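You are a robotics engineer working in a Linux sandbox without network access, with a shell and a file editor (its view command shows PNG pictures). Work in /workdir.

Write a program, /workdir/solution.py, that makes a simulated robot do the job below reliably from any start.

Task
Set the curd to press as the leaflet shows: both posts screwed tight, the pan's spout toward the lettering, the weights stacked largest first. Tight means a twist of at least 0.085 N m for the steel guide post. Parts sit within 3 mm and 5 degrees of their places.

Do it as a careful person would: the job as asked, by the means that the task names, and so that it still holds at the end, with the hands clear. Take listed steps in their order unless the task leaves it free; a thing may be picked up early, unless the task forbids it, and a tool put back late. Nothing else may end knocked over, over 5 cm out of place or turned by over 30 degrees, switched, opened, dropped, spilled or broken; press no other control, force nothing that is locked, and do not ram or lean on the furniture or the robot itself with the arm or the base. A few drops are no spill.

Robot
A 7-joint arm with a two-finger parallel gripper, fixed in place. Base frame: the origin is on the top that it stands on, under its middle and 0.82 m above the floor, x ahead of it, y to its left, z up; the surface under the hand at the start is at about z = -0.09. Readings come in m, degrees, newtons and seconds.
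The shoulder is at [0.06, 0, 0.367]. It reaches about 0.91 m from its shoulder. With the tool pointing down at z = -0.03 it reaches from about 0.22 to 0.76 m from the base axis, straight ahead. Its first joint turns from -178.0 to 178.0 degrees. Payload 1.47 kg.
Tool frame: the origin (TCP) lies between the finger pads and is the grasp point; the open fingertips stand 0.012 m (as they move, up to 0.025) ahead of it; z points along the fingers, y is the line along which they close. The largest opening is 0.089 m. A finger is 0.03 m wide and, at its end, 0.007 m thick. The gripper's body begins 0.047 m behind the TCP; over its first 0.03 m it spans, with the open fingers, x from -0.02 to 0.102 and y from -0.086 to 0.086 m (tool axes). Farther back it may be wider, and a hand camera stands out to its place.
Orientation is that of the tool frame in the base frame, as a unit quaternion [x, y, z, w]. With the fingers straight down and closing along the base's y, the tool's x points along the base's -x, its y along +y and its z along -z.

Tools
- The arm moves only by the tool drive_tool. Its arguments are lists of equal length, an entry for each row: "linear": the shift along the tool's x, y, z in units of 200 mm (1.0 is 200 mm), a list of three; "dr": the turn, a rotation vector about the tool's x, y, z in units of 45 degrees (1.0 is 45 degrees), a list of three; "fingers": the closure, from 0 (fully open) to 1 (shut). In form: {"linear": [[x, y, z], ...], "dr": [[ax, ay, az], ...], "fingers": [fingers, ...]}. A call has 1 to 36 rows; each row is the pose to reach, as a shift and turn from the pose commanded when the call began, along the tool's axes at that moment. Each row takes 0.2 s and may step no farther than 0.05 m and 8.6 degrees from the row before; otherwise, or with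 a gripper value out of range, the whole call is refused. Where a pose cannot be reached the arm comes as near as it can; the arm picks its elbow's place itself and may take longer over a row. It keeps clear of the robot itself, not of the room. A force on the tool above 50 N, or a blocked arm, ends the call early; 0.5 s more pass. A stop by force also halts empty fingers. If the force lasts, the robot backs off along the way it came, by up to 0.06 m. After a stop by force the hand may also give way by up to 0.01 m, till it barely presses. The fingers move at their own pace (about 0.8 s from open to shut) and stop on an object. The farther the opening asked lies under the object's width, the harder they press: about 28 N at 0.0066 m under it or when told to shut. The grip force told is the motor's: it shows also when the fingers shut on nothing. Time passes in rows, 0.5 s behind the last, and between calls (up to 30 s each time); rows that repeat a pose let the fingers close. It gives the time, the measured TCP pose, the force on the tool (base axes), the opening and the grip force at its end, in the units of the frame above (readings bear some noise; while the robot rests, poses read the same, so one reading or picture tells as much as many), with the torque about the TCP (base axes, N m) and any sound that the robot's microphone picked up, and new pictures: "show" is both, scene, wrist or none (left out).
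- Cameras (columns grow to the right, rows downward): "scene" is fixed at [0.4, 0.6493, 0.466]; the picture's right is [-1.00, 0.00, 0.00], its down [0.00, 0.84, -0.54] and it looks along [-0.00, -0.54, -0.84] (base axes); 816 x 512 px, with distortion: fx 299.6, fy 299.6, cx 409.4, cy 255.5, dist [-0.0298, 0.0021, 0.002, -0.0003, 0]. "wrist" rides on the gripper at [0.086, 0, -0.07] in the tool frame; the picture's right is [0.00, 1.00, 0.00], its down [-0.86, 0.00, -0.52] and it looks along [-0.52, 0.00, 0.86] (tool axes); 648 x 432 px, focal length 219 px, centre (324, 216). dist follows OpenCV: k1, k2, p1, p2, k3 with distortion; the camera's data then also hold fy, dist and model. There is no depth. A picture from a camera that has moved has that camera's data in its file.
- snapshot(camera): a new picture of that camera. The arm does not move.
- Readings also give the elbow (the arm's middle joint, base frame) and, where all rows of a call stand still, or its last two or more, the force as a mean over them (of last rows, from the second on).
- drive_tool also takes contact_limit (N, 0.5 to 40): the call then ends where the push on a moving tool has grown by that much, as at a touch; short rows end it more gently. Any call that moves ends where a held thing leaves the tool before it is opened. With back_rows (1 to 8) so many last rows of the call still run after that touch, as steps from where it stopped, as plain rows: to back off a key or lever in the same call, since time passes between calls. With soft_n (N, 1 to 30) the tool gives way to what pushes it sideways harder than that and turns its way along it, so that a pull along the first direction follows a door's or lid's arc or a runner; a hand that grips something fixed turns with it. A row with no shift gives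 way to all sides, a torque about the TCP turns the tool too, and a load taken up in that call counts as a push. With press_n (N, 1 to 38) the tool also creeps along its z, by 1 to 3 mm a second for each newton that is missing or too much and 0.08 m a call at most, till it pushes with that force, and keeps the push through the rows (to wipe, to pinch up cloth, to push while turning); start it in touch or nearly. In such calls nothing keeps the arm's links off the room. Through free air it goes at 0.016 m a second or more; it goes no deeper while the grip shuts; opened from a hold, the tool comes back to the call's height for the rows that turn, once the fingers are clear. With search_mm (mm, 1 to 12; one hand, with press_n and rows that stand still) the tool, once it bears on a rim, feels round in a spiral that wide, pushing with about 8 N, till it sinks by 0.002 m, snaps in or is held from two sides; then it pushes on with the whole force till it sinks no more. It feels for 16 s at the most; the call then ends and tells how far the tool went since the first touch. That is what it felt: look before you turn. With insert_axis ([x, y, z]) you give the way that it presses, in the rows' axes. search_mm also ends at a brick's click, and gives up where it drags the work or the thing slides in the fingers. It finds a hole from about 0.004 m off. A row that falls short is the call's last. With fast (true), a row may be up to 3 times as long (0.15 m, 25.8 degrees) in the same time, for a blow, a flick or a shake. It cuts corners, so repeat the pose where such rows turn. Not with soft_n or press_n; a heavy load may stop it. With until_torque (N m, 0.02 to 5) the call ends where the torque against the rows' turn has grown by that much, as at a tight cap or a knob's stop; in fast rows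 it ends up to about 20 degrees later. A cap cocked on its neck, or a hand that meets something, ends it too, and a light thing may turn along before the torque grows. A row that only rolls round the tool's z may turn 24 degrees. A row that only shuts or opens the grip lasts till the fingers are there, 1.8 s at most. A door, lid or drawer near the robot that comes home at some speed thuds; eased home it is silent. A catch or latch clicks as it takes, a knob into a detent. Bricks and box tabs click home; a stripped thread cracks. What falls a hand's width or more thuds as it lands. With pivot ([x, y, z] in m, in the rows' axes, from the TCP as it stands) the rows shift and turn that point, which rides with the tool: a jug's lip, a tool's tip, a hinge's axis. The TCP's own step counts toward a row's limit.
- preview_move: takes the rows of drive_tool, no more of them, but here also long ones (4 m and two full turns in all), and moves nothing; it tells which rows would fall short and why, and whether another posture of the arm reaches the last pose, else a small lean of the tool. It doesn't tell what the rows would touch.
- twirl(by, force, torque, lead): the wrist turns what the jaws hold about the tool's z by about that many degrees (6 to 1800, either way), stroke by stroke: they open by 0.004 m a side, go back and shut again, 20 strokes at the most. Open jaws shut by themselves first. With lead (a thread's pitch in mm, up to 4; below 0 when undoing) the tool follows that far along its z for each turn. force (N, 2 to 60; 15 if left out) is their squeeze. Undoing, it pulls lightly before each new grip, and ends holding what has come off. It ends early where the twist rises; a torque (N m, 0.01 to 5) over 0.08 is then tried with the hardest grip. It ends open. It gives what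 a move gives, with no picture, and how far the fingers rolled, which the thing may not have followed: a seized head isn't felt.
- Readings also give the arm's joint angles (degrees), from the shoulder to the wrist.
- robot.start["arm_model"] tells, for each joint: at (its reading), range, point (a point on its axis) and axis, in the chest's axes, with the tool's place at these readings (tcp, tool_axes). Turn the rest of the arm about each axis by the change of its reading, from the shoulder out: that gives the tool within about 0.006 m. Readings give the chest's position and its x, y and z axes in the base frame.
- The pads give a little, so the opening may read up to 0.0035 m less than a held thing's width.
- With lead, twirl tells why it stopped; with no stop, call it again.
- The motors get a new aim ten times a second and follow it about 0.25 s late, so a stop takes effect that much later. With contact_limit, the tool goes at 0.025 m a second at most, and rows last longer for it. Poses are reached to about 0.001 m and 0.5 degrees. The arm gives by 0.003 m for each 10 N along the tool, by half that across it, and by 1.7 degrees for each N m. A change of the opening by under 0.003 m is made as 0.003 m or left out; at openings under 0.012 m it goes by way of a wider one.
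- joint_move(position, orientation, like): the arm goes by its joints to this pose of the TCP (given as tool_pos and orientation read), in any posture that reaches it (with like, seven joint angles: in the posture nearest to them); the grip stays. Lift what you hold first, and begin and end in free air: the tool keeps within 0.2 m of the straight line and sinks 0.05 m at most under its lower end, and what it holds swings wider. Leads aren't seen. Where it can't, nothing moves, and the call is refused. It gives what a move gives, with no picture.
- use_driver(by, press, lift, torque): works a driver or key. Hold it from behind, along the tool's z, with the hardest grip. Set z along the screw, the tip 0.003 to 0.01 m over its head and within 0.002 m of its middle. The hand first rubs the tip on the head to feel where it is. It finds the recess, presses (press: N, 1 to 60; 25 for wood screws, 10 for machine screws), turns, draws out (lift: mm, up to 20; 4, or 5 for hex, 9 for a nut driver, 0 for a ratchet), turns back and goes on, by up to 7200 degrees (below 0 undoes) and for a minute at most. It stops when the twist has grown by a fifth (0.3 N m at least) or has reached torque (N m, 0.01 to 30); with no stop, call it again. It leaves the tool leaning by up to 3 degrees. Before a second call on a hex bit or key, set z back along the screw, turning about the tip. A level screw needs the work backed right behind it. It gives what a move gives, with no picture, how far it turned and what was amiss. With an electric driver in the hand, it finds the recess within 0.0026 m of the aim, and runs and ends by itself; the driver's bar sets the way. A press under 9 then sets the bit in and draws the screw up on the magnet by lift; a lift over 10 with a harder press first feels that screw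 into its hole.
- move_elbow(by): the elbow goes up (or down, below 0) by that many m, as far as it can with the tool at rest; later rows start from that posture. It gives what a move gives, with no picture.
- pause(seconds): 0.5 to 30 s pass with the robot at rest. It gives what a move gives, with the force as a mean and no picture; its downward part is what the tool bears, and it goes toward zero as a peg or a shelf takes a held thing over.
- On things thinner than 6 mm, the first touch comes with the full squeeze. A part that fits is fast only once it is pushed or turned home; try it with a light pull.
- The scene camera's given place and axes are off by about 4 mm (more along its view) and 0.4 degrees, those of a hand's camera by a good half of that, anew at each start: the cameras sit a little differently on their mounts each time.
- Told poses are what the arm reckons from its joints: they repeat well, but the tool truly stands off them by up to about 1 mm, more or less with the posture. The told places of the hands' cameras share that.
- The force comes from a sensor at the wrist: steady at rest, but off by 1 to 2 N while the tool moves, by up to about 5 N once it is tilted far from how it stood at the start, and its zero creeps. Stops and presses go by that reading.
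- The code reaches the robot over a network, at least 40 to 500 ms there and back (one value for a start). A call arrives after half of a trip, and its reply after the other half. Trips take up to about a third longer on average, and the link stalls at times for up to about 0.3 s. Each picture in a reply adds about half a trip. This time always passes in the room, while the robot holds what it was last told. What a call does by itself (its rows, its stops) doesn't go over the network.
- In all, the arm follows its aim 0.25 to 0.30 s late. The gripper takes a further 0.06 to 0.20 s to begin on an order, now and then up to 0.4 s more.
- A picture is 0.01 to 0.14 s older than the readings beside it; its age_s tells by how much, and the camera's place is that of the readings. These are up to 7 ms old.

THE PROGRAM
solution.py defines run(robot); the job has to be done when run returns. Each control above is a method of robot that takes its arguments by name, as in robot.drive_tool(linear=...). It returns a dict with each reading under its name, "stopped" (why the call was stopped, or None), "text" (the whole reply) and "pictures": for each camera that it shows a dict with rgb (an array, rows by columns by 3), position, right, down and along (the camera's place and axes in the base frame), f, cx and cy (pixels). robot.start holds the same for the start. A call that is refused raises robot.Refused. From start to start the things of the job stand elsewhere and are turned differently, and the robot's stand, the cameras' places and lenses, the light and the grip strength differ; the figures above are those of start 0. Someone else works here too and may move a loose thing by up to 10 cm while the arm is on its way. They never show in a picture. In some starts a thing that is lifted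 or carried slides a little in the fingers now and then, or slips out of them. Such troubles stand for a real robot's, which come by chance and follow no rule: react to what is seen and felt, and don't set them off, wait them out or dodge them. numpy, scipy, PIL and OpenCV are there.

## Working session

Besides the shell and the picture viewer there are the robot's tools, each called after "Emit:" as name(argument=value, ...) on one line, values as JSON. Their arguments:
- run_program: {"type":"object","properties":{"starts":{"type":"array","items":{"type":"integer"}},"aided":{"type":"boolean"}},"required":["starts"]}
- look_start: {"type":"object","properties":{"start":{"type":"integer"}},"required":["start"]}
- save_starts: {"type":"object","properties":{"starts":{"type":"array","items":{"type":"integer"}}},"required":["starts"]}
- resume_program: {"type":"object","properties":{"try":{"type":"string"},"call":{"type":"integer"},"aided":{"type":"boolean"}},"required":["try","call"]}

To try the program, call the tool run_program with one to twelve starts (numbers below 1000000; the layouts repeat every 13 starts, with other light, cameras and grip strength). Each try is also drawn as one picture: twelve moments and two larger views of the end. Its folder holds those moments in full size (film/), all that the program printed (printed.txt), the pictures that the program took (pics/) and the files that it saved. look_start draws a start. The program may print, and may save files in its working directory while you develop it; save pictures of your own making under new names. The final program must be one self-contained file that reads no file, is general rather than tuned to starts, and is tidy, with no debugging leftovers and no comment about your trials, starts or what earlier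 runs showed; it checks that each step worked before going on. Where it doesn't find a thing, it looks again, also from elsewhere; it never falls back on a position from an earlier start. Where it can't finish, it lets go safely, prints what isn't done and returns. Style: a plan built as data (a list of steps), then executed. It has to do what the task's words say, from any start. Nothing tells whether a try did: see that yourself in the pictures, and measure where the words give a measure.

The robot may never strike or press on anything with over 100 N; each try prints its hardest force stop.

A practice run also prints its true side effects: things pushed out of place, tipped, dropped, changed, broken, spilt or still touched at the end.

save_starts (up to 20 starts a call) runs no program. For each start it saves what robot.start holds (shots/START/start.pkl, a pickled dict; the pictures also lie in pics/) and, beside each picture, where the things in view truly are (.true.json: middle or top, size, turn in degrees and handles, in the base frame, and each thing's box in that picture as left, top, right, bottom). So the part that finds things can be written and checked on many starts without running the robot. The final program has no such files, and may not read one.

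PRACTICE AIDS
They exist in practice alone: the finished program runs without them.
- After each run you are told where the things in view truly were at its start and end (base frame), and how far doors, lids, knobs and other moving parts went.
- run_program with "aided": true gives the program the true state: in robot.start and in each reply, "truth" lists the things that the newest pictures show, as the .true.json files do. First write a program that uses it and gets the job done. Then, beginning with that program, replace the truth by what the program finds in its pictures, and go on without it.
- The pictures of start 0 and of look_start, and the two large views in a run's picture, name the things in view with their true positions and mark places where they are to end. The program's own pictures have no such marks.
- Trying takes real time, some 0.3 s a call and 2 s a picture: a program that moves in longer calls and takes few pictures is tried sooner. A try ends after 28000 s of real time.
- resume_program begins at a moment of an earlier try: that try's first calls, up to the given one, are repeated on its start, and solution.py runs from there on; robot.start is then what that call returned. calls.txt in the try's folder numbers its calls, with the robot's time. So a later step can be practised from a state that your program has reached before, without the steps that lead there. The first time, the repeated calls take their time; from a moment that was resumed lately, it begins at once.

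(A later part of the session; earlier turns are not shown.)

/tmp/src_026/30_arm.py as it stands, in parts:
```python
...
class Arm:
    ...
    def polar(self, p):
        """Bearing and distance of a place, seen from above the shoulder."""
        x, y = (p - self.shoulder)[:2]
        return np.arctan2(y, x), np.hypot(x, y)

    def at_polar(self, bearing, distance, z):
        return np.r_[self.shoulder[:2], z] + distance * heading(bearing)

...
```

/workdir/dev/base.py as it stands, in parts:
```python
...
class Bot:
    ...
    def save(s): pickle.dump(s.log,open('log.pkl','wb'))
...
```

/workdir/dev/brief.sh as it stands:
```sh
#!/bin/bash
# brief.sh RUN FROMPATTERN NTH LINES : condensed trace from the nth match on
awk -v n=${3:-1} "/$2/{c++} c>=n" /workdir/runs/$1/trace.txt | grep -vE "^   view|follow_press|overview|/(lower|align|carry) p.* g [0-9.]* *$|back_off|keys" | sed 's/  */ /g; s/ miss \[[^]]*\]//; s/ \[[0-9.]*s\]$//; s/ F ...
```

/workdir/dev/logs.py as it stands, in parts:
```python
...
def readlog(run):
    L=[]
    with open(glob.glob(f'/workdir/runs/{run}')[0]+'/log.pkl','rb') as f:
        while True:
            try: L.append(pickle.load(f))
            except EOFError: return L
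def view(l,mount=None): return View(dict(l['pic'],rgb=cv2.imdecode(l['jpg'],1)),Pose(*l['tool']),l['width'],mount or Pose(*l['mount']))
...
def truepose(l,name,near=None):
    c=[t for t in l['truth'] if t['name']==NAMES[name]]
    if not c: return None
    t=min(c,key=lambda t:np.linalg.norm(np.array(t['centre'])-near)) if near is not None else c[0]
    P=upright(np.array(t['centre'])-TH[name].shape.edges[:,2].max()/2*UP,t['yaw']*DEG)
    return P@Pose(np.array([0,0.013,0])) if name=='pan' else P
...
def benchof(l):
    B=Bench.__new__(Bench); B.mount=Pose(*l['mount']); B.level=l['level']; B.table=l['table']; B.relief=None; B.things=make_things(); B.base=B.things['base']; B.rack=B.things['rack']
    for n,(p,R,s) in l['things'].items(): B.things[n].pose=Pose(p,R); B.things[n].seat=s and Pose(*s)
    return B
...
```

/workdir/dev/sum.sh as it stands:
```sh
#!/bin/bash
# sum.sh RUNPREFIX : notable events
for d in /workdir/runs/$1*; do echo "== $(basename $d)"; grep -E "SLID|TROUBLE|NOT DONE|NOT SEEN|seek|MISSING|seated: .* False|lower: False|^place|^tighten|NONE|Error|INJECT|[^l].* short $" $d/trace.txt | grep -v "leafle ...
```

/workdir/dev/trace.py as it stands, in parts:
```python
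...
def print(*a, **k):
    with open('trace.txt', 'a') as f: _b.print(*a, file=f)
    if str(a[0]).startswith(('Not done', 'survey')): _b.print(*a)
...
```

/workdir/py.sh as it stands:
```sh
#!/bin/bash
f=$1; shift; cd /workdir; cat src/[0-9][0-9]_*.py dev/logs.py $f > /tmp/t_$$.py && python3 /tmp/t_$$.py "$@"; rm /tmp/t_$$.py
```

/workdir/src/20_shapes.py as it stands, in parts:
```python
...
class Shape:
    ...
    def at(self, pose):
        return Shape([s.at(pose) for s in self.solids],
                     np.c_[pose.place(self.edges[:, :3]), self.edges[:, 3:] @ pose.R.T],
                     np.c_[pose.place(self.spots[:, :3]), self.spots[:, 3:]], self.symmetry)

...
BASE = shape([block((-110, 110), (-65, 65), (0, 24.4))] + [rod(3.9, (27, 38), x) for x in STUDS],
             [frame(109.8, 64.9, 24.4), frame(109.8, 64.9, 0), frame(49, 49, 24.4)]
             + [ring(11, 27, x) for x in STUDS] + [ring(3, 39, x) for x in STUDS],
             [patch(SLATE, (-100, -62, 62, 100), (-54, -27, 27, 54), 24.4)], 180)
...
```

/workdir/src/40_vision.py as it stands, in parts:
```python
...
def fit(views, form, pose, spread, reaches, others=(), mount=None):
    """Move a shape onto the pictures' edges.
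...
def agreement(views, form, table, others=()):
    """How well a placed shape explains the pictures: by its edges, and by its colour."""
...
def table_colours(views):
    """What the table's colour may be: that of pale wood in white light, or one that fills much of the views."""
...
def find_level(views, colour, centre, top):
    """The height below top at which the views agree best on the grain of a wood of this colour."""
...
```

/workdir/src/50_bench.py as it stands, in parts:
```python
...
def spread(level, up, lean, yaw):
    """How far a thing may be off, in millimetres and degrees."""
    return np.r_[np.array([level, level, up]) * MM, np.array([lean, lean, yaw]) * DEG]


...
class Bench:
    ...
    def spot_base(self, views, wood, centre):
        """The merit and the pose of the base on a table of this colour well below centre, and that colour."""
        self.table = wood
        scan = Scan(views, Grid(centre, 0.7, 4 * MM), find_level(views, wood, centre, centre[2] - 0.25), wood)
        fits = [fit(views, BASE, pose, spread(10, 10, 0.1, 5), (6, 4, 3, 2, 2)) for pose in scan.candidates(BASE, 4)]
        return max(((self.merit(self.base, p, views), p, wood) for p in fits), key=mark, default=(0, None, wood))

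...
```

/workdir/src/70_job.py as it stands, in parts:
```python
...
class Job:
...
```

View /tmp/a.png

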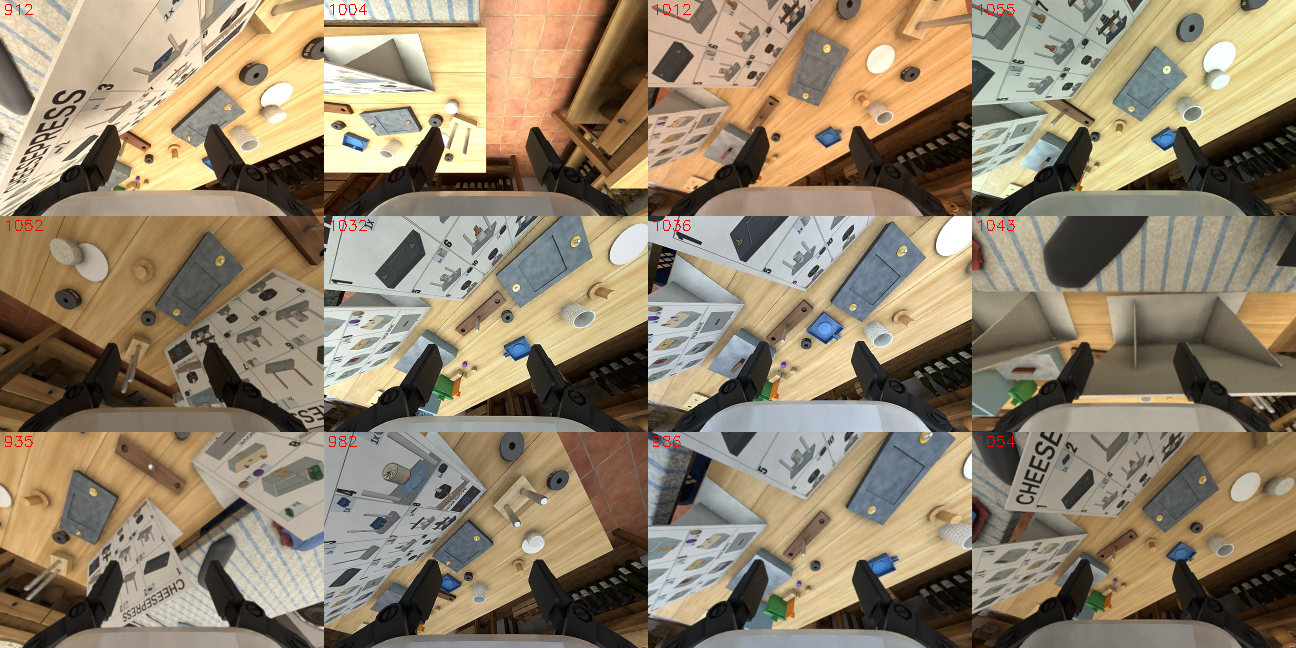

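Emit:
run_program(starts=[169,158,912,1004,1012,1055,1052,1032,1043,935,982,1051], aided=true)

```text
start 169: the program ran to its end; ended at 1137 s after 331 calls; force stops 0; side effects: none; picture: runs/043_start169/film.png
truly, at the start (base frame, m): cheese press base middle [0.492, 0.345, -0.07], turned 141.0 degrees; blue whey pan middle [0.73, 0.282, -0.079], turned 132.0 degrees; wrapped curd middle [0.333, 0.538, -0.07], turned -81.0 degrees; perforated cheese hoop middle [0.701, 0.425, -0.055], turned 120.0 degrees; wooden follower middle [0.555, 0.5, -0.062], turned -96.0 degrees; pressing bar middle [0.625, 0.116, -0.04], turned 136.0 degrees; large iron weight middle [0.296, 0.433, -0.076], turned -76.0 degrees; medium iron weight middle [0.338, 0.683, -0.079], turned 136.0 degrees; small iron weight middle [0.707, 0.136, -0.079], turned -29.0 degrees; steel guide post middle [0.188, 0.462, -0.002], turned 119.0 degrees; steel guide post middle [0.159, 0.514, -0.002], turned 119.0 degrees; leaflet middle [0.338, 0.162, 0.043], turned 133.0 degrees; curd stand middle [0.416, 0.536, -0.087], turned 135.0 degrees; drilled post rest middle [0.174, 0.488, -0.072], turned 119.0 degrees
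truly, at the end (base frame, m): cheese press base middle [0.491, 0.343, -0.07], turned 141.0 degrees; blue whey pan middle [0.5, 0.353, -0.058], turned 140.0 degrees; wrapped curd middle [0.491, 0.344, -0.039], turned -19.0 degrees; perforated cheese hoop middle [0.491, 0.343, -0.03], turned 170.0 degrees; wooden follower middle [0.567, 0.606, -0.07], turned 63.0 degrees; pressing bar middle [0.625, 0.116, -0.04], turned 136.0 degrees; large iron weight middle [0.296, 0.433, -0.076], turned -76.0 degrees; medium iron weight middle [0.338, 0.683, -0.079], turned 136.0 degrees; small iron weight middle [0.707, 0.136, -0.079], turned -29.0 degrees; steel guide post middle [0.556, 0.289, 0.017], turned 66.0 degrees; steel guide post middle [0.425, 0.397, 0.017], turned 99.0 degrees; curd stand middle [0.416, 0.536, -0.087], turned 135.0 degrees
Not done: place follower, place bar, place large weight, place medium weight, place small weight

start 158: the program ran to its end; ended at 887 s after 362 calls; force stops 0; side effects: none; picture: runs/043_start158/film.png
truly, at the start (base frame, m): cheese press base middle [0.524, 0.24, -0.07], turned 142.0 degrees; blue whey pan middle [0.753, 0.35, -0.079], turned -136.0 degrees; wrapped curd middle [0.487, 0.45, -0.066], turned 50.0 degrees; perforated cheese hoop middle [0.585, 0.383, -0.055], turned 129.0 degrees; wooden follower middle [0.681, 0.139, -0.062], turned 17.0 degrees; pressing bar middle [0.601, -0.052, -0.04], turned 46.0 degrees; large iron weight middle [0.36, 0.338, -0.076], turned -69.0 degrees; medium iron weight middle [0.298, 0.476, -0.079], turned 7.0 degrees; small iron weight middle [0.743, 0.025, -0.079], turned -3.0 degrees; steel guide post middle [0.23, 0.313, -0.002], turned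 147.0 degrees; steel guide post middle [0.179, 0.346, -0.002], turned 147.0 degrees; leaflet middle [0.342, 0.06, 0.043], turned 135.0 degrees; sock middle [0.245, -0.288, 0.005], its own corners (two of the hem, then the upper outer ends) [[0.436, -0.262, 0.007], [0.239, -0.198, 0.002], [0.063, -0.372, 0.003], [0.125, -0.424, 0.003]], the middle of its top edge [0.291, -0.265, 0.002], 100% lying open; leaflet middle [0.707, -0.354, 0.043], turned 135.0 degrees; folded blue t-shirt middle [0.497, -0.488, 0.03], turned 46.0 degrees; folded red t-shirt middle [0.496, -0.48, 0.01], turned 44.0 degrees
truly, at the end (base frame, m): cheese press base middle [0.524, 0.24, -0.07], turned 142.0 degrees; blue whey pan middle [0.533, 0.25, -0.058], turned 142.0 degrees; perforated cheese hoop middle [0.525, 0.24, -0.03], turned 91.0 degrees; wooden follower middle [0.525, 0.24, 0.008], turned 9.0 degrees; pressing bar middle [0.525, 0.24, 0.086], turned 142.0 degrees; large iron weight middle [0.525, 0.239, 0.066], turned -60.0 degrees; medium iron weight middle [0.525, 0.239, 0.091], turned -46.0 degrees; small iron weight middle [0.525, 0.239, 0.114], turned 19.0 degrees; steel guide post middle [0.591, 0.187, 0.017], turned 57.0 degrees; steel guide post middle [0.457, 0.292, 0.017], turned 110.0 degrees; leaflet middle [0.342, 0.06, 0.043], turned 135.0 degrees; curd stand middle [0.431, 0.448, -0.087], turned 103.0 degrees; drilled post rest middle [0.204, 0.329, -0.072], turned 147.0 degrees

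start 912: the program ran to its end; ended at 781 s after 347 calls; force stops 0; side effects: none; picture: runs/043_start912/film.png
truly, at the start (base frame, m): cheese press base middle [0.524, 0.24, -0.07], turned 142.0 degrees; blue whey pan middle [0.753, 0.35, -0.079], turned -136.0 degrees; wrapped curd middle [0.487, 0.45, -0.066], turned 50.0 degrees; perforated cheese hoop middle [0.585, 0.383, -0.055], turned 129.0 degrees; wooden follower middle [0.681, 0.139, -0.062], turned 17.0 degrees; pressing bar middle [0.601, -0.052, -0.04], turned 46.0 degrees; large iron weight middle [0.36, 0.338, -0.076], turned -69.0 degrees; medium iron weight middle [0.298, 0.476, -0.079], turned 7.0 degrees; small iron weight middle [0.743, 0.025, -0.079], turned -3.0 degrees; steel guide post middle [0.23, 0.313, -0.002], turned 147.0 degrees; steel guide post middle [0.179, 0.346, -0.002], turned 147.0 degrees; leaflet middle [0.342, 0.06, 0.043], turned 135.0 degrees; drilled post rest middle [0.204, 0.329, -0.072], turned 147.0 degrees; sock middle [0.245, -0.288, 0.005], its own corners (two of the hem, then the upper outer ends) [[0.436, -0.262, 0.007], [0.239, -0.198, 0.002], [0.063, -0.372, 0.003], [0.125, -0.424, 0.003]], the middle of its top edge [0.291, -0.265, 0.002], 100% lying open; curd stand middle [0.431, 0.448, -0.087], turned 103.0 degrees
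truly, at the end (base frame, m): cheese press base middle [0.524, 0.239, -0.07], turned 142.0 degrees; blue whey pan middle [0.532, 0.249, -0.058], turned 142.0 degrees; perforated cheese hoop middle [0.525, 0.239, -0.03], turned 92.0 degrees; wooden follower middle [0.526, 0.239, 0.008], turned 9.0 degrees; pressing bar middle [0.524, 0.239, 0.086], turned 142.0 degrees; large iron weight middle [0.524, 0.239, 0.066], turned -62.0 degrees; medium iron weight middle [0.525, 0.239, 0.091], turned -49.0 degrees; small iron weight middle [0.524, 0.238, 0.114], turned 18.0 degrees; steel guide post middle [0.591, 0.187, 0.017], turned 49.0 degrees; steel guide post middle [0.457, 0.291, 0.017], turned 110.0 degrees; leaflet middle [0.342, 0.06, 0.043], turned 135.0 degrees; curd stand middle [0.431, 0.448, -0.087], turned 103.0 degrees; drilled post rest middle [0.204, 0.329, -0.072], turned 147.0 degrees

start 1004: the program ran to its end; ended at 40 s after 17 calls; force stops 0; side effects: none; picture: runs/043_start1004/film.png
truly, at the start (base frame, m): cheese press base middle [0.553, -0.208, -0.07], turned 97.0 degrees; blue whey pan middle [0.701, -0.472, -0.079], turned 51.0 degrees; wrapped curd middle [0.465, 0.08, -0.07], turned 89.0 degrees; perforated cheese hoop middle [0.709, -0.267, -0.055], turned -22.0 degrees; wooden follower middle [0.741, -0.144, -0.062], turned 88.0 degrees; pressing bar middle [0.474, -0.474, -0.04], turned -98.0 degrees; large iron weight middle [0.545, -0.007, -0.076], turned -65.0 degrees; medium iron weight middle [0.816, 0.004, -0.079], turned 38.0 degrees; small iron weight middle [0.575, -0.474, -0.079], turned -106.0 degrees; steel guide post middle [0.546, 0.09, -0.002], turned 62.0 degrees; steel guide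 post middle [0.574, 0.143, -0.002], turned 62.0 degrees; drilled post rest middle [0.56, 0.116, -0.072], turned 62.0 degrees
truly, at the end (base frame, m): cheese press base middle [0.553, -0.208, -0.07], turned 97.0 degrees; blue whey pan middle [0.701, -0.472, -0.079], turned 51.0 degrees; wrapped curd middle [0.465, 0.08, -0.07], turned 89.0 degrees; perforated cheese hoop middle [0.709, -0.267, -0.055], turned -22.0 degrees; wooden follower middle [0.741, -0.144, -0.062], turned 88.0 degrees; pressing bar middle [0.474, -0.474, -0.04], turned -98.0 degrees; large iron weight middle [0.545, -0.007, -0.076], turned -65.0 degrees; medium iron weight middle [0.816, 0.004, -0.079], turned 38.0 degrees; small iron weight middle [0.575, -0.474, -0.079], turned -106.0 degrees; steel guide post middle [0.546, 0.09, -0.002], turned 62.0 degrees; steel guide post middle [0.574, 0.143, -0.002], turned 62.0 degrees; leaflet middle [0.318, -0.197, 0.043], turned 92.0 degrees
survey: the base was not found
Not done: place first post, tighten first post, place second post, tighten second post, place pan, place curd, place hoop, place follower, place bar, place large weight, place medium weight, place small weight

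start 1012: the program ran to its end; ended at 833 s after 344 calls; force stops 0; side effects: none; picture: runs/043_start1012/film.png
truly, at the start (base frame, m): cheese press base middle [0.459, 0.246, -0.07], turned 157.0 degrees; blue whey pan middle [0.764, 0.33, -0.079], turned -141.0 degrees; wrapped curd middle [0.202, 0.476, -0.07], turned -136.0 degrees; perforated cheese hoop middle [0.61, 0.509, -0.055], turned -85.0 degrees; wooden follower middle [0.554, 0.431, -0.062], turned 64.0 degrees; pressing bar middle [0.641, 0.02, -0.04], turned 141.0 degrees; large iron weight middle [0.281, 0.33, -0.076], turned -130.0 degrees; medium iron weight middle [0.462, 0.581, -0.079], turned -37.0 degrees; small iron weight middle [0.768, 0.06, -0.079], turned -37.0 degrees; steel guide post middle [0.327, 0.523, -0.002], turned 165.0 degrees; steel guide post middle [0.269, 0.539, -0.002], turned 165.0 degrees; leaflet middle [0.295, 0.097, 0.043], turned 137.0 degrees; curd stand middle [0.416, 0.465, -0.087], turned 135.0 degrees
truly, at the end (base frame, m): cheese press base middle [0.459, 0.247, -0.07], turned 157.0 degrees; blue whey pan middle [0.465, 0.258, -0.058], turned 157.0 degrees; perforated cheese hoop middle [0.459, 0.247, -0.03], turned -109.0 degrees; wooden follower middle [0.46, 0.247, 0.008], turned 58.0 degrees; pressing bar middle [0.46, 0.247, 0.086], turned 157.0 degrees; large iron weight middle [0.461, 0.248, 0.066], turned -108.0 degrees; medium iron weight middle [0.46, 0.248, 0.091], turned -61.0 degrees; small iron weight middle [0.46, 0.247, 0.114], turned -1.0 degrees; steel guide post middle [0.537, 0.213, 0.017], turned -179.0 degrees; steel guide post middle [0.381, 0.28, 0.017], turned 146.0 degrees; leaflet middle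 [0.295, 0.097, 0.043], turned 137.0 degrees; curd stand middle [0.416, 0.465, -0.087], turned 135.0 degrees; drilled post rest middle [0.298, 0.53, -0.072], turned 165.0 degrees

start 1055: the program ran to its end; ended at 866 s after 342 calls; force stops 0; side effects: none; picture: runs/043_start1055/film.png
truly, at the start (base frame, m): cheese press base middle [0.524, 0.24, -0.07], turned 142.0 degrees; blue whey pan middle [0.753, 0.35, -0.079], turned -136.0 degrees; wrapped curd middle [0.487, 0.45, -0.066], turned 50.0 degrees; perforated cheese hoop middle [0.585, 0.383, -0.055], turned 129.0 degrees; wooden follower middle [0.681, 0.139, -0.062], turned 17.0 degrees; pressing bar middle [0.601, -0.052, -0.04], turned 46.0 degrees; large iron weight middle [0.36, 0.338, -0.076], turned -69.0 degrees; medium iron weight middle [0.298, 0.476, -0.079], turned 7.0 degrees; small iron weight middle [0.743, 0.025, -0.079], turned -3.0 degrees; steel guide post middle [0.23, 0.313, -0.002], turned 147.0 degrees; steel guide post middle [0.179, 0.346, -0.002], turned 147.0 degrees; leaflet middle [0.342, 0.06, 0.043], turned 135.0 degrees; curd stand middle [0.431, 0.448, -0.087], turned 103.0 degrees; drilled post rest middle [0.204, 0.329, -0.072], turned 147.0 degrees
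truly, at the end (base frame, m): cheese press base middle [0.525, 0.24, -0.07], turned 142.0 degrees; blue whey pan middle [0.534, 0.25, -0.058], turned 142.0 degrees; perforated cheese hoop middle [0.525, 0.239, -0.03], turned 92.0 degrees; wooden follower middle [0.526, 0.239, 0.008], turned 9.0 degrees; pressing bar middle [0.526, 0.24, 0.086], turned 142.0 degrees; large iron weight middle [0.526, 0.24, 0.066], turned -62.0 degrees; medium iron weight middle [0.526, 0.239, 0.091], turned -42.0 degrees; small iron weight middle [0.526, 0.239, 0.114], turned 17.0 degrees; steel guide post middle [0.592, 0.187, 0.017], turned 49.0 degrees; steel guide post middle [0.458, 0.292, 0.017], turned 110.0 degrees; leaflet middle [0.342, 0.06, 0.043], turned 135.0 degrees; curd stand middle [0.431, 0.448, -0.087], turned 103.0 degrees; drilled post rest middle [0.204, 0.329, -0.072], turned 147.0 degrees

start 1052: the program ran to its end; ended at 835 s after 334 calls; force stops 0; side effects: none; picture: runs/043_start1052/film.png
truly, at the start (base frame, m): cheese press base middle [0.476, -0.026, 0.02], turned 145.0 degrees; blue whey pan middle [0.211, 0.028, 0.011], turned 144.0 degrees; wrapped curd middle [0.389, -0.343, 0.026], turned -173.0 degrees; perforated cheese hoop middle [0.238, -0.208, 0.035], turned -169.0 degrees; wooden follower middle [0.43, -0.17, 0.028], turned -71.0 degrees; pressing bar middle [0.345, 0.207, 0.05], turned -121.0 degrees; large iron weight middle [0.506, -0.402, 0.014], turned 36.0 degrees; medium iron weight middle [0.575, -0.166, 0.011], turned -118.0 degrees; small iron weight middle [0.262, 0.285, 0.011], turned 8.0 degrees; steel guide post middle [0.677, -0.205, 0.088], turned -27.0 degrees; steel guide post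 middle [0.731, -0.232, 0.088], turned -27.0 degrees; leaflet middle [0.641, 0.102, 0.133], turned -45.0 degrees; curd stand middle [0.413, -0.309, 0.003], turned -56.0 degrees; drilled post rest middle [0.704, -0.219, 0.018], turned -27.0 degrees
truly, at the end (base frame, m): cheese press base middle [0.476, -0.026, 0.02], turned 145.0 degrees; blue whey pan middle [0.484, -0.016, 0.032], turned 145.0 degrees; perforated cheese hoop middle [0.476, -0.026, 0.06], turned -129.0 degrees; wooden follower middle [0.476, -0.026, 0.098], turned -31.0 degrees; pressing bar middle [0.477, -0.026, 0.176], turned -35.0 degrees; large iron weight middle [0.477, -0.026, 0.156], turned 46.0 degrees; medium iron weight middle [0.476, -0.026, 0.181], turned -78.0 degrees; small iron weight middle [0.477, -0.027, 0.204], turned 3.0 degrees; steel guide post middle [0.407, 0.023, 0.107], turned 7.0 degrees; steel guide post middle [0.546, -0.075, 0.107], turned -11.0 degrees; leaflet middle [0.641, 0.102, 0.133], turned -45.0 degrees; drilled post rest middle [0.704, -0.219, 0.018], turned -27.0 degrees; curd stand middle [0.413, -0.309, 0.003], turned -56.0 degrees

start 1032: the program ran to its end; ended at 728 s after 318 calls; force stops 0; side effects: none; picture: runs/043_start1032/film.png
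truly, at the start (base frame, m): cheese press base middle [0.465, 0.242, -0.07], turned 131.0 degrees; blue whey pan middle [0.789, 0.222, -0.079], turned 36.0 degrees; wrapped curd middle [0.413, 0.597, -0.07], turned -99.0 degrees; perforated cheese hoop middle [0.603, 0.385, -0.055], turned 122.0 degrees; wooden follower middle [0.533, 0.443, -0.062], turned -153.0 degrees; pressing bar middle [0.623, 0.063, -0.04], turned 133.0 degrees; large iron weight middle [0.329, 0.411, -0.076], turned 21.0 degrees; medium iron weight middle [0.234, 0.467, -0.079], turned 119.0 degrees; small iron weight middle [0.624, 0.164, -0.079], turned 131.0 degrees; steel guide post middle [0.161, 0.357, -0.002], turned 107.0 degrees; steel guide post middle [0.144, 0.414, -0.002], turned 107.0 degrees; leaflet middle [0.351, 0.09, 0.043], turned 135.0 degrees
truly, at the end (base frame, m): cheese press base middle [0.464, 0.241, -0.07], turned 131.0 degrees; blue whey pan middle [0.474, 0.249, -0.058], turned 131.0 degrees; perforated cheese hoop middle [0.463, 0.241, -0.03], turned 73.0 degrees; wooden follower middle [0.462, 0.241, 0.008], turned 158.0 degrees; pressing bar middle [0.463, 0.241, 0.086], turned 131.0 degrees; large iron weight middle [0.463, 0.242, 0.066], turned -28.0 degrees; medium iron weight middle [0.463, 0.241, 0.091], turned 85.0 degrees; small iron weight middle [0.462, 0.241, 0.114], turned -158.0 degrees; steel guide post middle [0.519, 0.177, 0.017], turned 58.0 degrees; steel guide post middle [0.408, 0.305, 0.017], turned 77.0 degrees; leaflet middle [0.351, 0.09, 0.043], turned 135.0 degrees; curd stand middle [0.416, 0.465, -0.087], turned 135.0 degrees

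start 1043: the program ran to its end; ended at 788 s after 321 calls; force stops 0; side effects: none; picture: runs/043_start1043/film.png
truly, at the start (base frame, m): cheese press base middle [0.553, -0.208, -0.07], turned 97.0 degrees; blue whey pan middle [0.701, -0.472, -0.079], turned 51.0 degrees; wrapped curd middle [0.465, 0.08, -0.07], turned 89.0 degrees; perforated cheese hoop middle [0.709, -0.267, -0.055], turned -22.0 degrees; wooden follower middle [0.741, -0.144, -0.062], turned 88.0 degrees; pressing bar middle [0.474, -0.474, -0.04], turned -98.0 degrees; large iron weight middle [0.545, -0.007, -0.076], turned -65.0 degrees; medium iron weight middle [0.816, 0.004, -0.079], turned 38.0 degrees; small iron weight middle [0.575, -0.474, -0.079], turned -106.0 degrees; steel guide post middle [0.546, 0.09, -0.002], turned 62.0 degrees; steel guide post middle [0.574, 0.143, -0.002], turned 62.0 degrees; leaflet middle [0.318, -0.197, 0.043], turned 92.0 degrees; sock middle [0.019, -0.377, 0.005], its own corners (two of the hem, then the upper outer ends) [[0.173, -0.494, 0.007], [0.079, -0.309, 0.002], [-0.168, -0.308, 0.003], [-0.161, -0.388, 0.003]], the middle of its top edge [0.069, -0.393, 0.002], 100% lying open; folded red t-shirt middle [0.061, -0.69, 0.01], turned -1.0 degrees; folded blue t-shirt middle [0.057, -0.696, 0.03], turned 1.0 degrees
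truly, at the end (base frame, m): cheese press base middle [0.553, -0.208, -0.07], turned 97.0 degrees; blue whey pan middle [0.566, -0.207, -0.058], turned 97.0 degrees; perforated cheese hoop middle [0.553, -0.208, -0.03], turned -59.0 degrees; wooden follower middle [0.553, -0.207, 0.008], turned 65.0 degrees; pressing bar middle [0.554, -0.209, 0.086], turned -83.0 degrees; large iron weight middle [0.555, -0.209, 0.066], turned -133.0 degrees; medium iron weight middle [0.555, -0.209, 0.091], turned 20.0 degrees; small iron weight middle [0.555, -0.209, 0.114], turned -84.0 degrees; steel guide post middle [0.564, -0.292, 0.017], turned 13.0 degrees; steel guide post middle [0.542, -0.124, 0.017], turned 47.0 degrees; leaflet middle [0.318, -0.197, 0.043], turned 92.0 degrees; curd stand middle [0.673, -0.015, -0.087], turned 90.0 degrees; drilled post rest middle [0.56, 0.116, -0.072], turned 62.0 degrees

start 935: the program ran to its end; ended at 848 s after 351 calls; force stops 0; side effects: none; picture: runs/043_start935/film.png
truly, at the start (base frame, m): cheese press base middle [0.476, -0.026, 0.02], turned 145.0 degrees; blue whey pan middle [0.211, 0.028, 0.011], turned 144.0 degrees; wrapped curd middle [0.389, -0.343, 0.026], turned -173.0 degrees; perforated cheese hoop middle [0.238, -0.208, 0.035], turned -169.0 degrees; wooden follower middle [0.43, -0.17, 0.028], turned -71.0 degrees; pressing bar middle [0.345, 0.207, 0.05], turned -121.0 degrees; large iron weight middle [0.506, -0.402, 0.014], turned 36.0 degrees; medium iron weight middle [0.575, -0.166, 0.011], turned -118.0 degrees; small iron weight middle [0.262, 0.285, 0.011], turned 8.0 degrees; steel guide post middle [0.677, -0.205, 0.088], turned -27.0 degrees; steel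 guide post middle [0.731, -0.232, 0.088], turned -27.0 degrees; leaflet middle [0.641, 0.102, 0.133], turned -45.0 degrees; sock middle [0.71, 0.465, 0.095], its own corners (two of the hem, then the upper outer ends) [[0.518, 0.439, 0.097], [0.715, 0.375, 0.092], [0.891, 0.549, 0.093], [0.829, 0.601, 0.093]], the middle of its top edge [0.663, 0.442, 0.092], 100% lying open; leaflet middle [0.248, 0.531, 0.133], turned -45.0 degrees
truly, at the end (base frame, m): cheese press base middle [0.476, -0.025, 0.02], turned 145.0 degrees; blue whey pan middle [0.484, -0.014, 0.032], turned 145.0 degrees; perforated cheese hoop middle [0.476, -0.025, 0.06], turned -134.0 degrees; wooden follower middle [0.476, -0.026, 0.098], turned -36.0 degrees; pressing bar middle [0.477, -0.025, 0.176], turned -35.0 degrees; large iron weight middle [0.478, -0.026, 0.156], turned 13.0 degrees; medium iron weight middle [0.478, -0.025, 0.181], turned -93.0 degrees; small iron weight middle [0.478, -0.025, 0.204], turned 18.0 degrees; steel guide post middle [0.407, 0.024, 0.107], turned 6.0 degrees; steel guide post middle [0.545, -0.074, 0.107], turned -8.0 degrees; leaflet middle [0.641, 0.102, 0.133], turned -45.0 degrees; drilled post rest middle [0.704, -0.219, 0.018], turned -27.0 degrees; curd stand middle [0.413, -0.309, 0.003], turned -56.0 degrees

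start 982: the program ran to its end; ended at 822 s after 316 calls; force stops 0; side effects: none; picture: runs/043_start982/film.png
truly, at the start (base frame, m): cheese press base middle [0.468, 0.303, -0.07], turned 134.0 degrees; blue whey pan middle [0.674, 0.199, -0.079], turned -51.0 degrees; wrapped curd middle [0.412, 0.574, -0.064], turned 163.0 degrees; perforated cheese hoop middle [0.725, 0.366, -0.055], turned -155.0 degrees; wooden follower middle [0.555, 0.543, -0.062], turned -122.0 degrees; pressing bar middle [0.763, 0.132, -0.04], turned -125.0 degrees; large iron weight middle [0.152, 0.461, -0.076], turned -1.0 degrees; medium iron weight middle [0.226, 0.603, -0.079], turned -50.0 degrees; small iron weight middle [0.632, 0.315, -0.079], turned -7.0 degrees; steel guide post middle [0.295, 0.46, -0.002], turned 137.0 degrees; steel guide post middle [0.251, 0.501, -0.002], turned 137.0 degrees; drilled post rest middle [0.273, 0.481, -0.072], turned 137.0 degrees; leaflet middle [0.326, 0.182, 0.043], turned 134.0 degrees; curd stand middle [0.452, 0.587, -0.087], turned 129.0 degrees
truly, at the end (base frame, m): cheese press base middle [0.468, 0.303, -0.07], turned 133.0 degrees; blue whey pan middle [0.478, 0.312, -0.058], turned 134.0 degrees; perforated cheese hoop middle [0.468, 0.303, -0.03], turned 173.0 degrees; wooden follower middle [0.469, 0.303, 0.008], turned 177.0 degrees; pressing bar middle [0.468, 0.303, 0.086], turned -46.0 degrees; large iron weight middle [0.468, 0.303, 0.066], turned -62.0 degrees; medium iron weight middle [0.468, 0.303, 0.091], turned -157.0 degrees; small iron weight middle [0.468, 0.302, 0.114], turned -9.0 degrees; steel guide post middle [0.526, 0.241, 0.017], turned 68.0 degrees; steel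 guide post middle [0.409, 0.364, 0.017], turned 106.0 degrees; leaflet middle [0.326, 0.182, 0.043], turned 134.0 degrees; drilled post rest middle [0.273, 0.481, -0.072], turned 137.0 degrees; curd stand middle [0.452, 0.587, -0.087], turned 129.0 degrees

start 1051: the program ran to its end; ended at 878 s after 346 calls; force stops 0; side effects: none; picture: runs/043_start1051/film.png
truly, at the start (base frame, m): cheese press base middle [0.459, 0.246, -0.07], turned 157.0 degrees; blue whey pan middle [0.764, 0.33, -0.079], turned -141.0 degrees; wrapped curd middle [0.202, 0.476, -0.07], turned -136.0 degrees; perforated cheese hoop middle [0.61, 0.509, -0.055], turned -85.0 degrees; wooden follower middle [0.554, 0.431, -0.062], turned 64.0 degrees; pressing bar middle [0.641, 0.02, -0.04], turned 141.0 degrees; large iron weight middle [0.281, 0.33, -0.076], turned -130.0 degrees; medium iron weight middle [0.462, 0.581, -0.079], turned -37.0 degrees; small iron weight middle [0.768, 0.06, -0.079], turned -37.0 degrees; steel guide post middle [0.327, 0.523, -0.002], turned 165.0 degrees; steel guide post middle [0.269, 0.539, -0.002], turned 165.0 degrees; leaflet middle [0.295, 0.097, 0.043], turned 137.0 degrees
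truly, at the end (base frame, m): cheese press base middle [0.459, 0.246, -0.07], turned 157.0 degrees; blue whey pan middle [0.464, 0.258, -0.058], turned 157.0 degrees; perforated cheese hoop middle [0.459, 0.246, -0.03], turned 41.0 degrees; wooden follower middle [0.459, 0.246, 0.008], turned 40.0 degrees; pressing bar middle [0.458, 0.247, 0.086], turned 157.0 degrees; large iron weight middle [0.459, 0.247, 0.066], turned -108.0 degrees; medium iron weight middle [0.459, 0.246, 0.091], turned -60.0 degrees; small iron weight middle [0.458, 0.247, 0.114], turned -1.0 degrees; steel guide post middle [0.537, 0.212, 0.017], turned 172.0 degrees; steel guide post middle [0.381, 0.28, 0.017], turned 145.0 degrees; leaflet middle [0.295, 0.097, 0.043], turned 137.0 degrees; curd stand middle [0.416, 0.465, -0.087], turned 135.0 degrees; drilled post rest middle [0.298, 0.531, -0.072], turned 165.0 degrees
```

```bash
cd /workdir; dev/sum.sh 043 140 8; dev/brief.sh 043_start169 "attempt: place hoop" 1 60 150
```

```text
== 043_start1004
 route: NONE margin 0.008
== 043_start1012
 attempt: place pan try 1 NOT DONE t=412
INJECT? followed follower by 85 in take/reach_for err [-0.2 -0.2 0.1] lean 0.0/0
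== 043_start1032
== 043_start1043
INJECT? followed medium weight by 68 in take/reach_for err [-0.3 -0. 0.6] lean 0.0/0
 in_fingers: medium weight 0.67 hold [-11.3 -0.1 32.7] [27.8 0. ] err [-1.6 1. -3.4] lean 0.6/1 SLID
== 043_start1051
 in_fingers: second post 0.59 hold [ -2.1 -1. 143.9] [-0.1 0.2] err [-0.5 0.2 -1.6] lean 0.6/1 SLID
 attempt: place pan try 1 NOT DONE t=431
 in_fingers: hoop 0.75 hold [15.9 0. 66.5] [-15.7 -0. ] err [ 0.6 -0.1 -1.3] lean 0.2/0 SLID
== 043_start1052
 in_fingers: pan 0.80 hold [-3.4 46.4 46.7] [37.7 -0.4] err [-0.5 0.3 -1.2] lean 13.1/13 yaw 0.4 SLID
 attempt: place pan try 1 NOT DONE t=431
== 043_start1055
 attempt: place pan try 1 NOT DONE t=433
 search: follower MISSING
== 043_start158
 TROUBLE in drive_tool place/take: it slipped out of the fingers
place pan: it slipped out of the fingers
 attempt: place pan try 1 NOT DONE t=407
 seek: pan 4 views 0.77 at [761.8 339.5 -89. ] leeway 0 err [-0.9 0.1 1. ] lean 0.0/0 yaw 0.2
 attempt: place pan try 2 NOT DONE t=468
== 043_start169
 search: curd MISSING
 TROUBLE in drive_tool insert/carry: it slipped out of the fingers
place follower: it slipped out of the fingers
 attempt: place follower try 1 NOT DONE t=523
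 seek: follower 4 views 0.47 at [562. 580.9 -61.2] leeway 0 err [0.1 1. 1. ] lean 73.5/107
place follower: there is no way to grasp it
 attempt: place follower try 2 NOT DONE t=580
 seek: follower 4 views 0.47 at [562.3 581. -60.6] leeway 0 err [-1.6 1.3 1.2] lean 72.8/107
== 043_start912
 attempt: place pan try 1 NOT DONE t=397
INJECT? followed medium weight by 86 in take/reach_for err [ 0.2 -0.2 1.5] lean 0.0/0
== 043_start935
 in_fingers: pan 0.81 hold [-4.1 46.4 46.4] [38.7 -0.1] err [ 0.4 -0.6 -0.6] lean 14.2/14 yaw 0.3 SLID
 attempt: place pan try 1 NOT DONE t=424
 in_fingers: hoop 0.83 hold [-0.1 0.1 71.9] [ 0.1 -0.2] err [ 0. -0.1 0.5] lean 0.0/0 SLID
 attempt: place hoop try 1 NOT DONE t=559
== 043_start982
 attempt: place hoop try 1 done t=491
 choose_grasp: follower r 0.704 tilt 5 at [-0.7 -0.7 54.8] yaw -0
 495.6 drive take/reach_for p [487.3 339.6 56.3] w 46.5 g 0.1 
 497.5 drive take/reach_for p [487.6 339. 131.1] w 46.5 g 0.1 
 499.7 joint take/reach_for p [553.1 500.1 130.8] w 46.5 g 0.0 
 503.5 drive take/reach_for p [553.2 499.7 56.2] w 46.5 g 0.1 
 search: follower 0.56 err [-0.6 0.9 1. ] lean 0.0/0
 506.9 drive take/reach_for p [553.5 499.7 5.5] w 46.5 g 0.0 
 search: follower 0.43 err [-0.6 0.5 -0.2] lean 0.0/0
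 510.0 drive take/reach_for p [553.7 499.7 -35.2] w 46.5 g 0.1 
 511.6 drive place/take p [553.6 499.7 -35.3] w 26.0 g 27.2 
 514.1 drive place/take p [553.8 500. 10.2] w 26.0 g 27.1 
 in_fingers: follower 0.67 hold [-3.8 -0.3 54.5] [4.8 0. ] err [-0.7 0.9 0.3] lean 0.4/0
 TROUBLE in drive_tool insert/carry: it slipped out of the fingers
place follower: it slipped out of the fingers
 attempt: place follower try 1 NOT DONE t=523
 525.2 drive place/find_again p [553.7 500. 160.5] w 88.7 g 0.1 
 seek: follower 4 views 0.47 at [562. 580.9 -61.2] leeway 0 err [0.1 1. 1. ] lean 73.5/107
 551.1 joint close_view/views_from p [549.7 518.1 117.4] w 88.7 g 0.1 
 inspect: follower True err [-1. 0.9 0.5] lean 72.8/107
place follower: there is no way to grasp it
 attempt: place follower try 2 NOT DONE t=580
 581.1 drive place/find_again p [549.7 518.3 167.1] w 88.7 g 0.1 
 seek: follower 4 views 0.47 at [562.3 581. -60.6] leeway 0 err [-1.6 1.3 1.2] lean 72.8/107
 609.8 joint close_view/views_from p [554.2 518. 117.5] w 88.7 g 0.1 
 inspect: follower True err [-0.7 1.2 0.6] lean 73.8/107
place follower: there is no way to grasp it
 attempt: place follower try 3 NOT DONE t=637
 638.1 drive place/find_again p [554.7 517.7 167.6] w 88.7 g 0.1 
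 seek: follower 4 views 0.45 at [563.5 580.3 -59.7] leeway 0 err [-0.9 0.8 2.4] lean 73.4/107
 665.4 joint close_view/views_from p [557.1 517.1 118.5] w 88.7 g 0.1 
 inspect: follower True err [-1.2 0.8 1.3] lean 74.5/107
place follower: there is no way to grasp it
 attempt: place follower try 4 NOT DONE t=693
 694.1 drive place/find_again p [557.2 517.4 168.8] w 88.7 g 0.0 
 seek: follower 4 views 0.44 at [562.3 580.9 -60.7] leeway 0 err [-1.3 1.4 1.9] lean 74.5/107
 721.8 joint close_view/views_from p [554.2 517.8 118.8] w 88.7 g 0.0 
 inspect: follower True err [-1.1 1.4 0.7] lean 74.9/107
place follower: there is no way to grasp it
 attempt: place follower try 5 NOT DONE t=748
 749.3 drive place/find_again p [554.4 517.9 168.3] w 88.7 g 0.0 
 seek: follower 4 views 0.46 at [563.1 580.6 -59.7] leeway 0 err [-1.2 1.1 2.4] lean 73.4/107
 775.3 joint close_view/views_from p [557. 517.2 119.1] w 88.7 g 0.1 
 inspect: follower True err [-0.6 1.5 0.9] lean 73.5/107
place follower: there is no way to grasp it
 attempt: place follower try 6 NOT DONE t=802
 803.3 drive place/find_again p [557.2 517.7 169.1] w 88.7 g 0.0 
 seek: follower 4 views 0.46 at [562.3 581.1 -61.2] leeway 0 err [-1.4 1.4 1. ] lean 73.5/107
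 832.8 joint close_view/views_from p [554.1 517.4 117.4] w 88.7 g 0.1 
 inspect: follower True err [-0.7 1.4 -0. ] lean 74.3/107
place follower: there is no way to grasp it
 attempt: place follower try 7 NOT DONE t=860
 861.3 drive place/find_again p [554.3 518.1 167.2] w 88.7 g 0.0 
 seek: follower 4 views 0.46 at [562.9 580.9 -61.2] leeway 0 err [-1. 1.3 0.9] lean 73.5/107
 889.7 joint close_view/views_from p [555.4 517.1 118. ] w 88.7 g 0.1 
 inspect: follower True err [-0.8 1.2 0.5] lean 73.1/107
place follower: there is no way to grasp it
 attempt: place follower try 8 NOT DONE t=917
 918.6 drive place/find_again p [555. 517.3 167.6] w 88.7 g 0.1 
 seek: follower 4 views 0.45 at [562.6 581.4 -61.4] leeway 0 err [-1.2 1.7 0.6] lean 73.1/107
```

```bash
cd /workdir && cat > /tmp/a1004.py <<'E'
L=readlog('043_start1004'); V=[view(l) for l in L]; B=benchof(L[0]); J=Job(_Robot)
z=L[0]['tool'][0][2]; bearing=J.arm.polar(L[0]['tool'][0])[0]; centre=J.arm.at_polar(bearing,0.4,z)
T=[truepose(l,'base') for l in L]; P=next(t for t in T if t); print(P.p,len(V),[l['tool'][0].round(2) for l in L])
for n in (3,len(V)):
    views=V[:n]
    for c in table_colours(views):
        B.table=c; f=fit(views,BASE,P,spread(10,10,0.1,5),(6,4,3,2,2))
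        print(n,c,round(find_level(views,c,centre,z-0.25),3),round(B.spot_base(views,c,centre)[0],2),'at truth',np.array(agreement(views,BASE.at(f),c)))
from PIL import Image
Image.fromarray(np.vstack([np.hstack([v.image for v in V[:2]]),np.hstack([v.image for v in V[2:4]])]).astype(np.uint8)).save('/tmp/a.png')
E
./py.sh /tmp/a1004.py
```

```text
[ 0.55 -0.21 -0.09] 6 [array([0.44, 0.32, 0.35]), array([0.54, 0.13, 0.35]), array([0.27, 0.45, 0.35]), array([0.02, 0.5 , 0.35]), array([ 0.54, -0.13,  0.35]), array([ 0.41, -0.35,  0.35])]
3 [ 0.21 -0.29  5.32] -0.297 0.19 at truth [0.68 0.55]
3 [ 0.   -0.17  5.55] -0.088 0.28 at truth [0.68 0.17]
3 [ 0.23 -0.29  5.29] -0.295 0.18 at truth [0.68 0.49]
3 [ 0.36 -0.33  5.09] 0.028 0.09 at truth [0.68 0.21]
6 [ 0.21 -0.3   5.31] -0.299 0.11 at truth [0.66 0.55]
6 [ 0.   -0.09  5.55] -0.092 0.23 at truth [0.66 0.12]
6 [ 0.24 -0.3   5.26] -0.296 0.11 at truth [0.66 0.47]
6 [ 0.   -0.26  5.55] -0.089 0.31 at truth [0.66 0.22]
```

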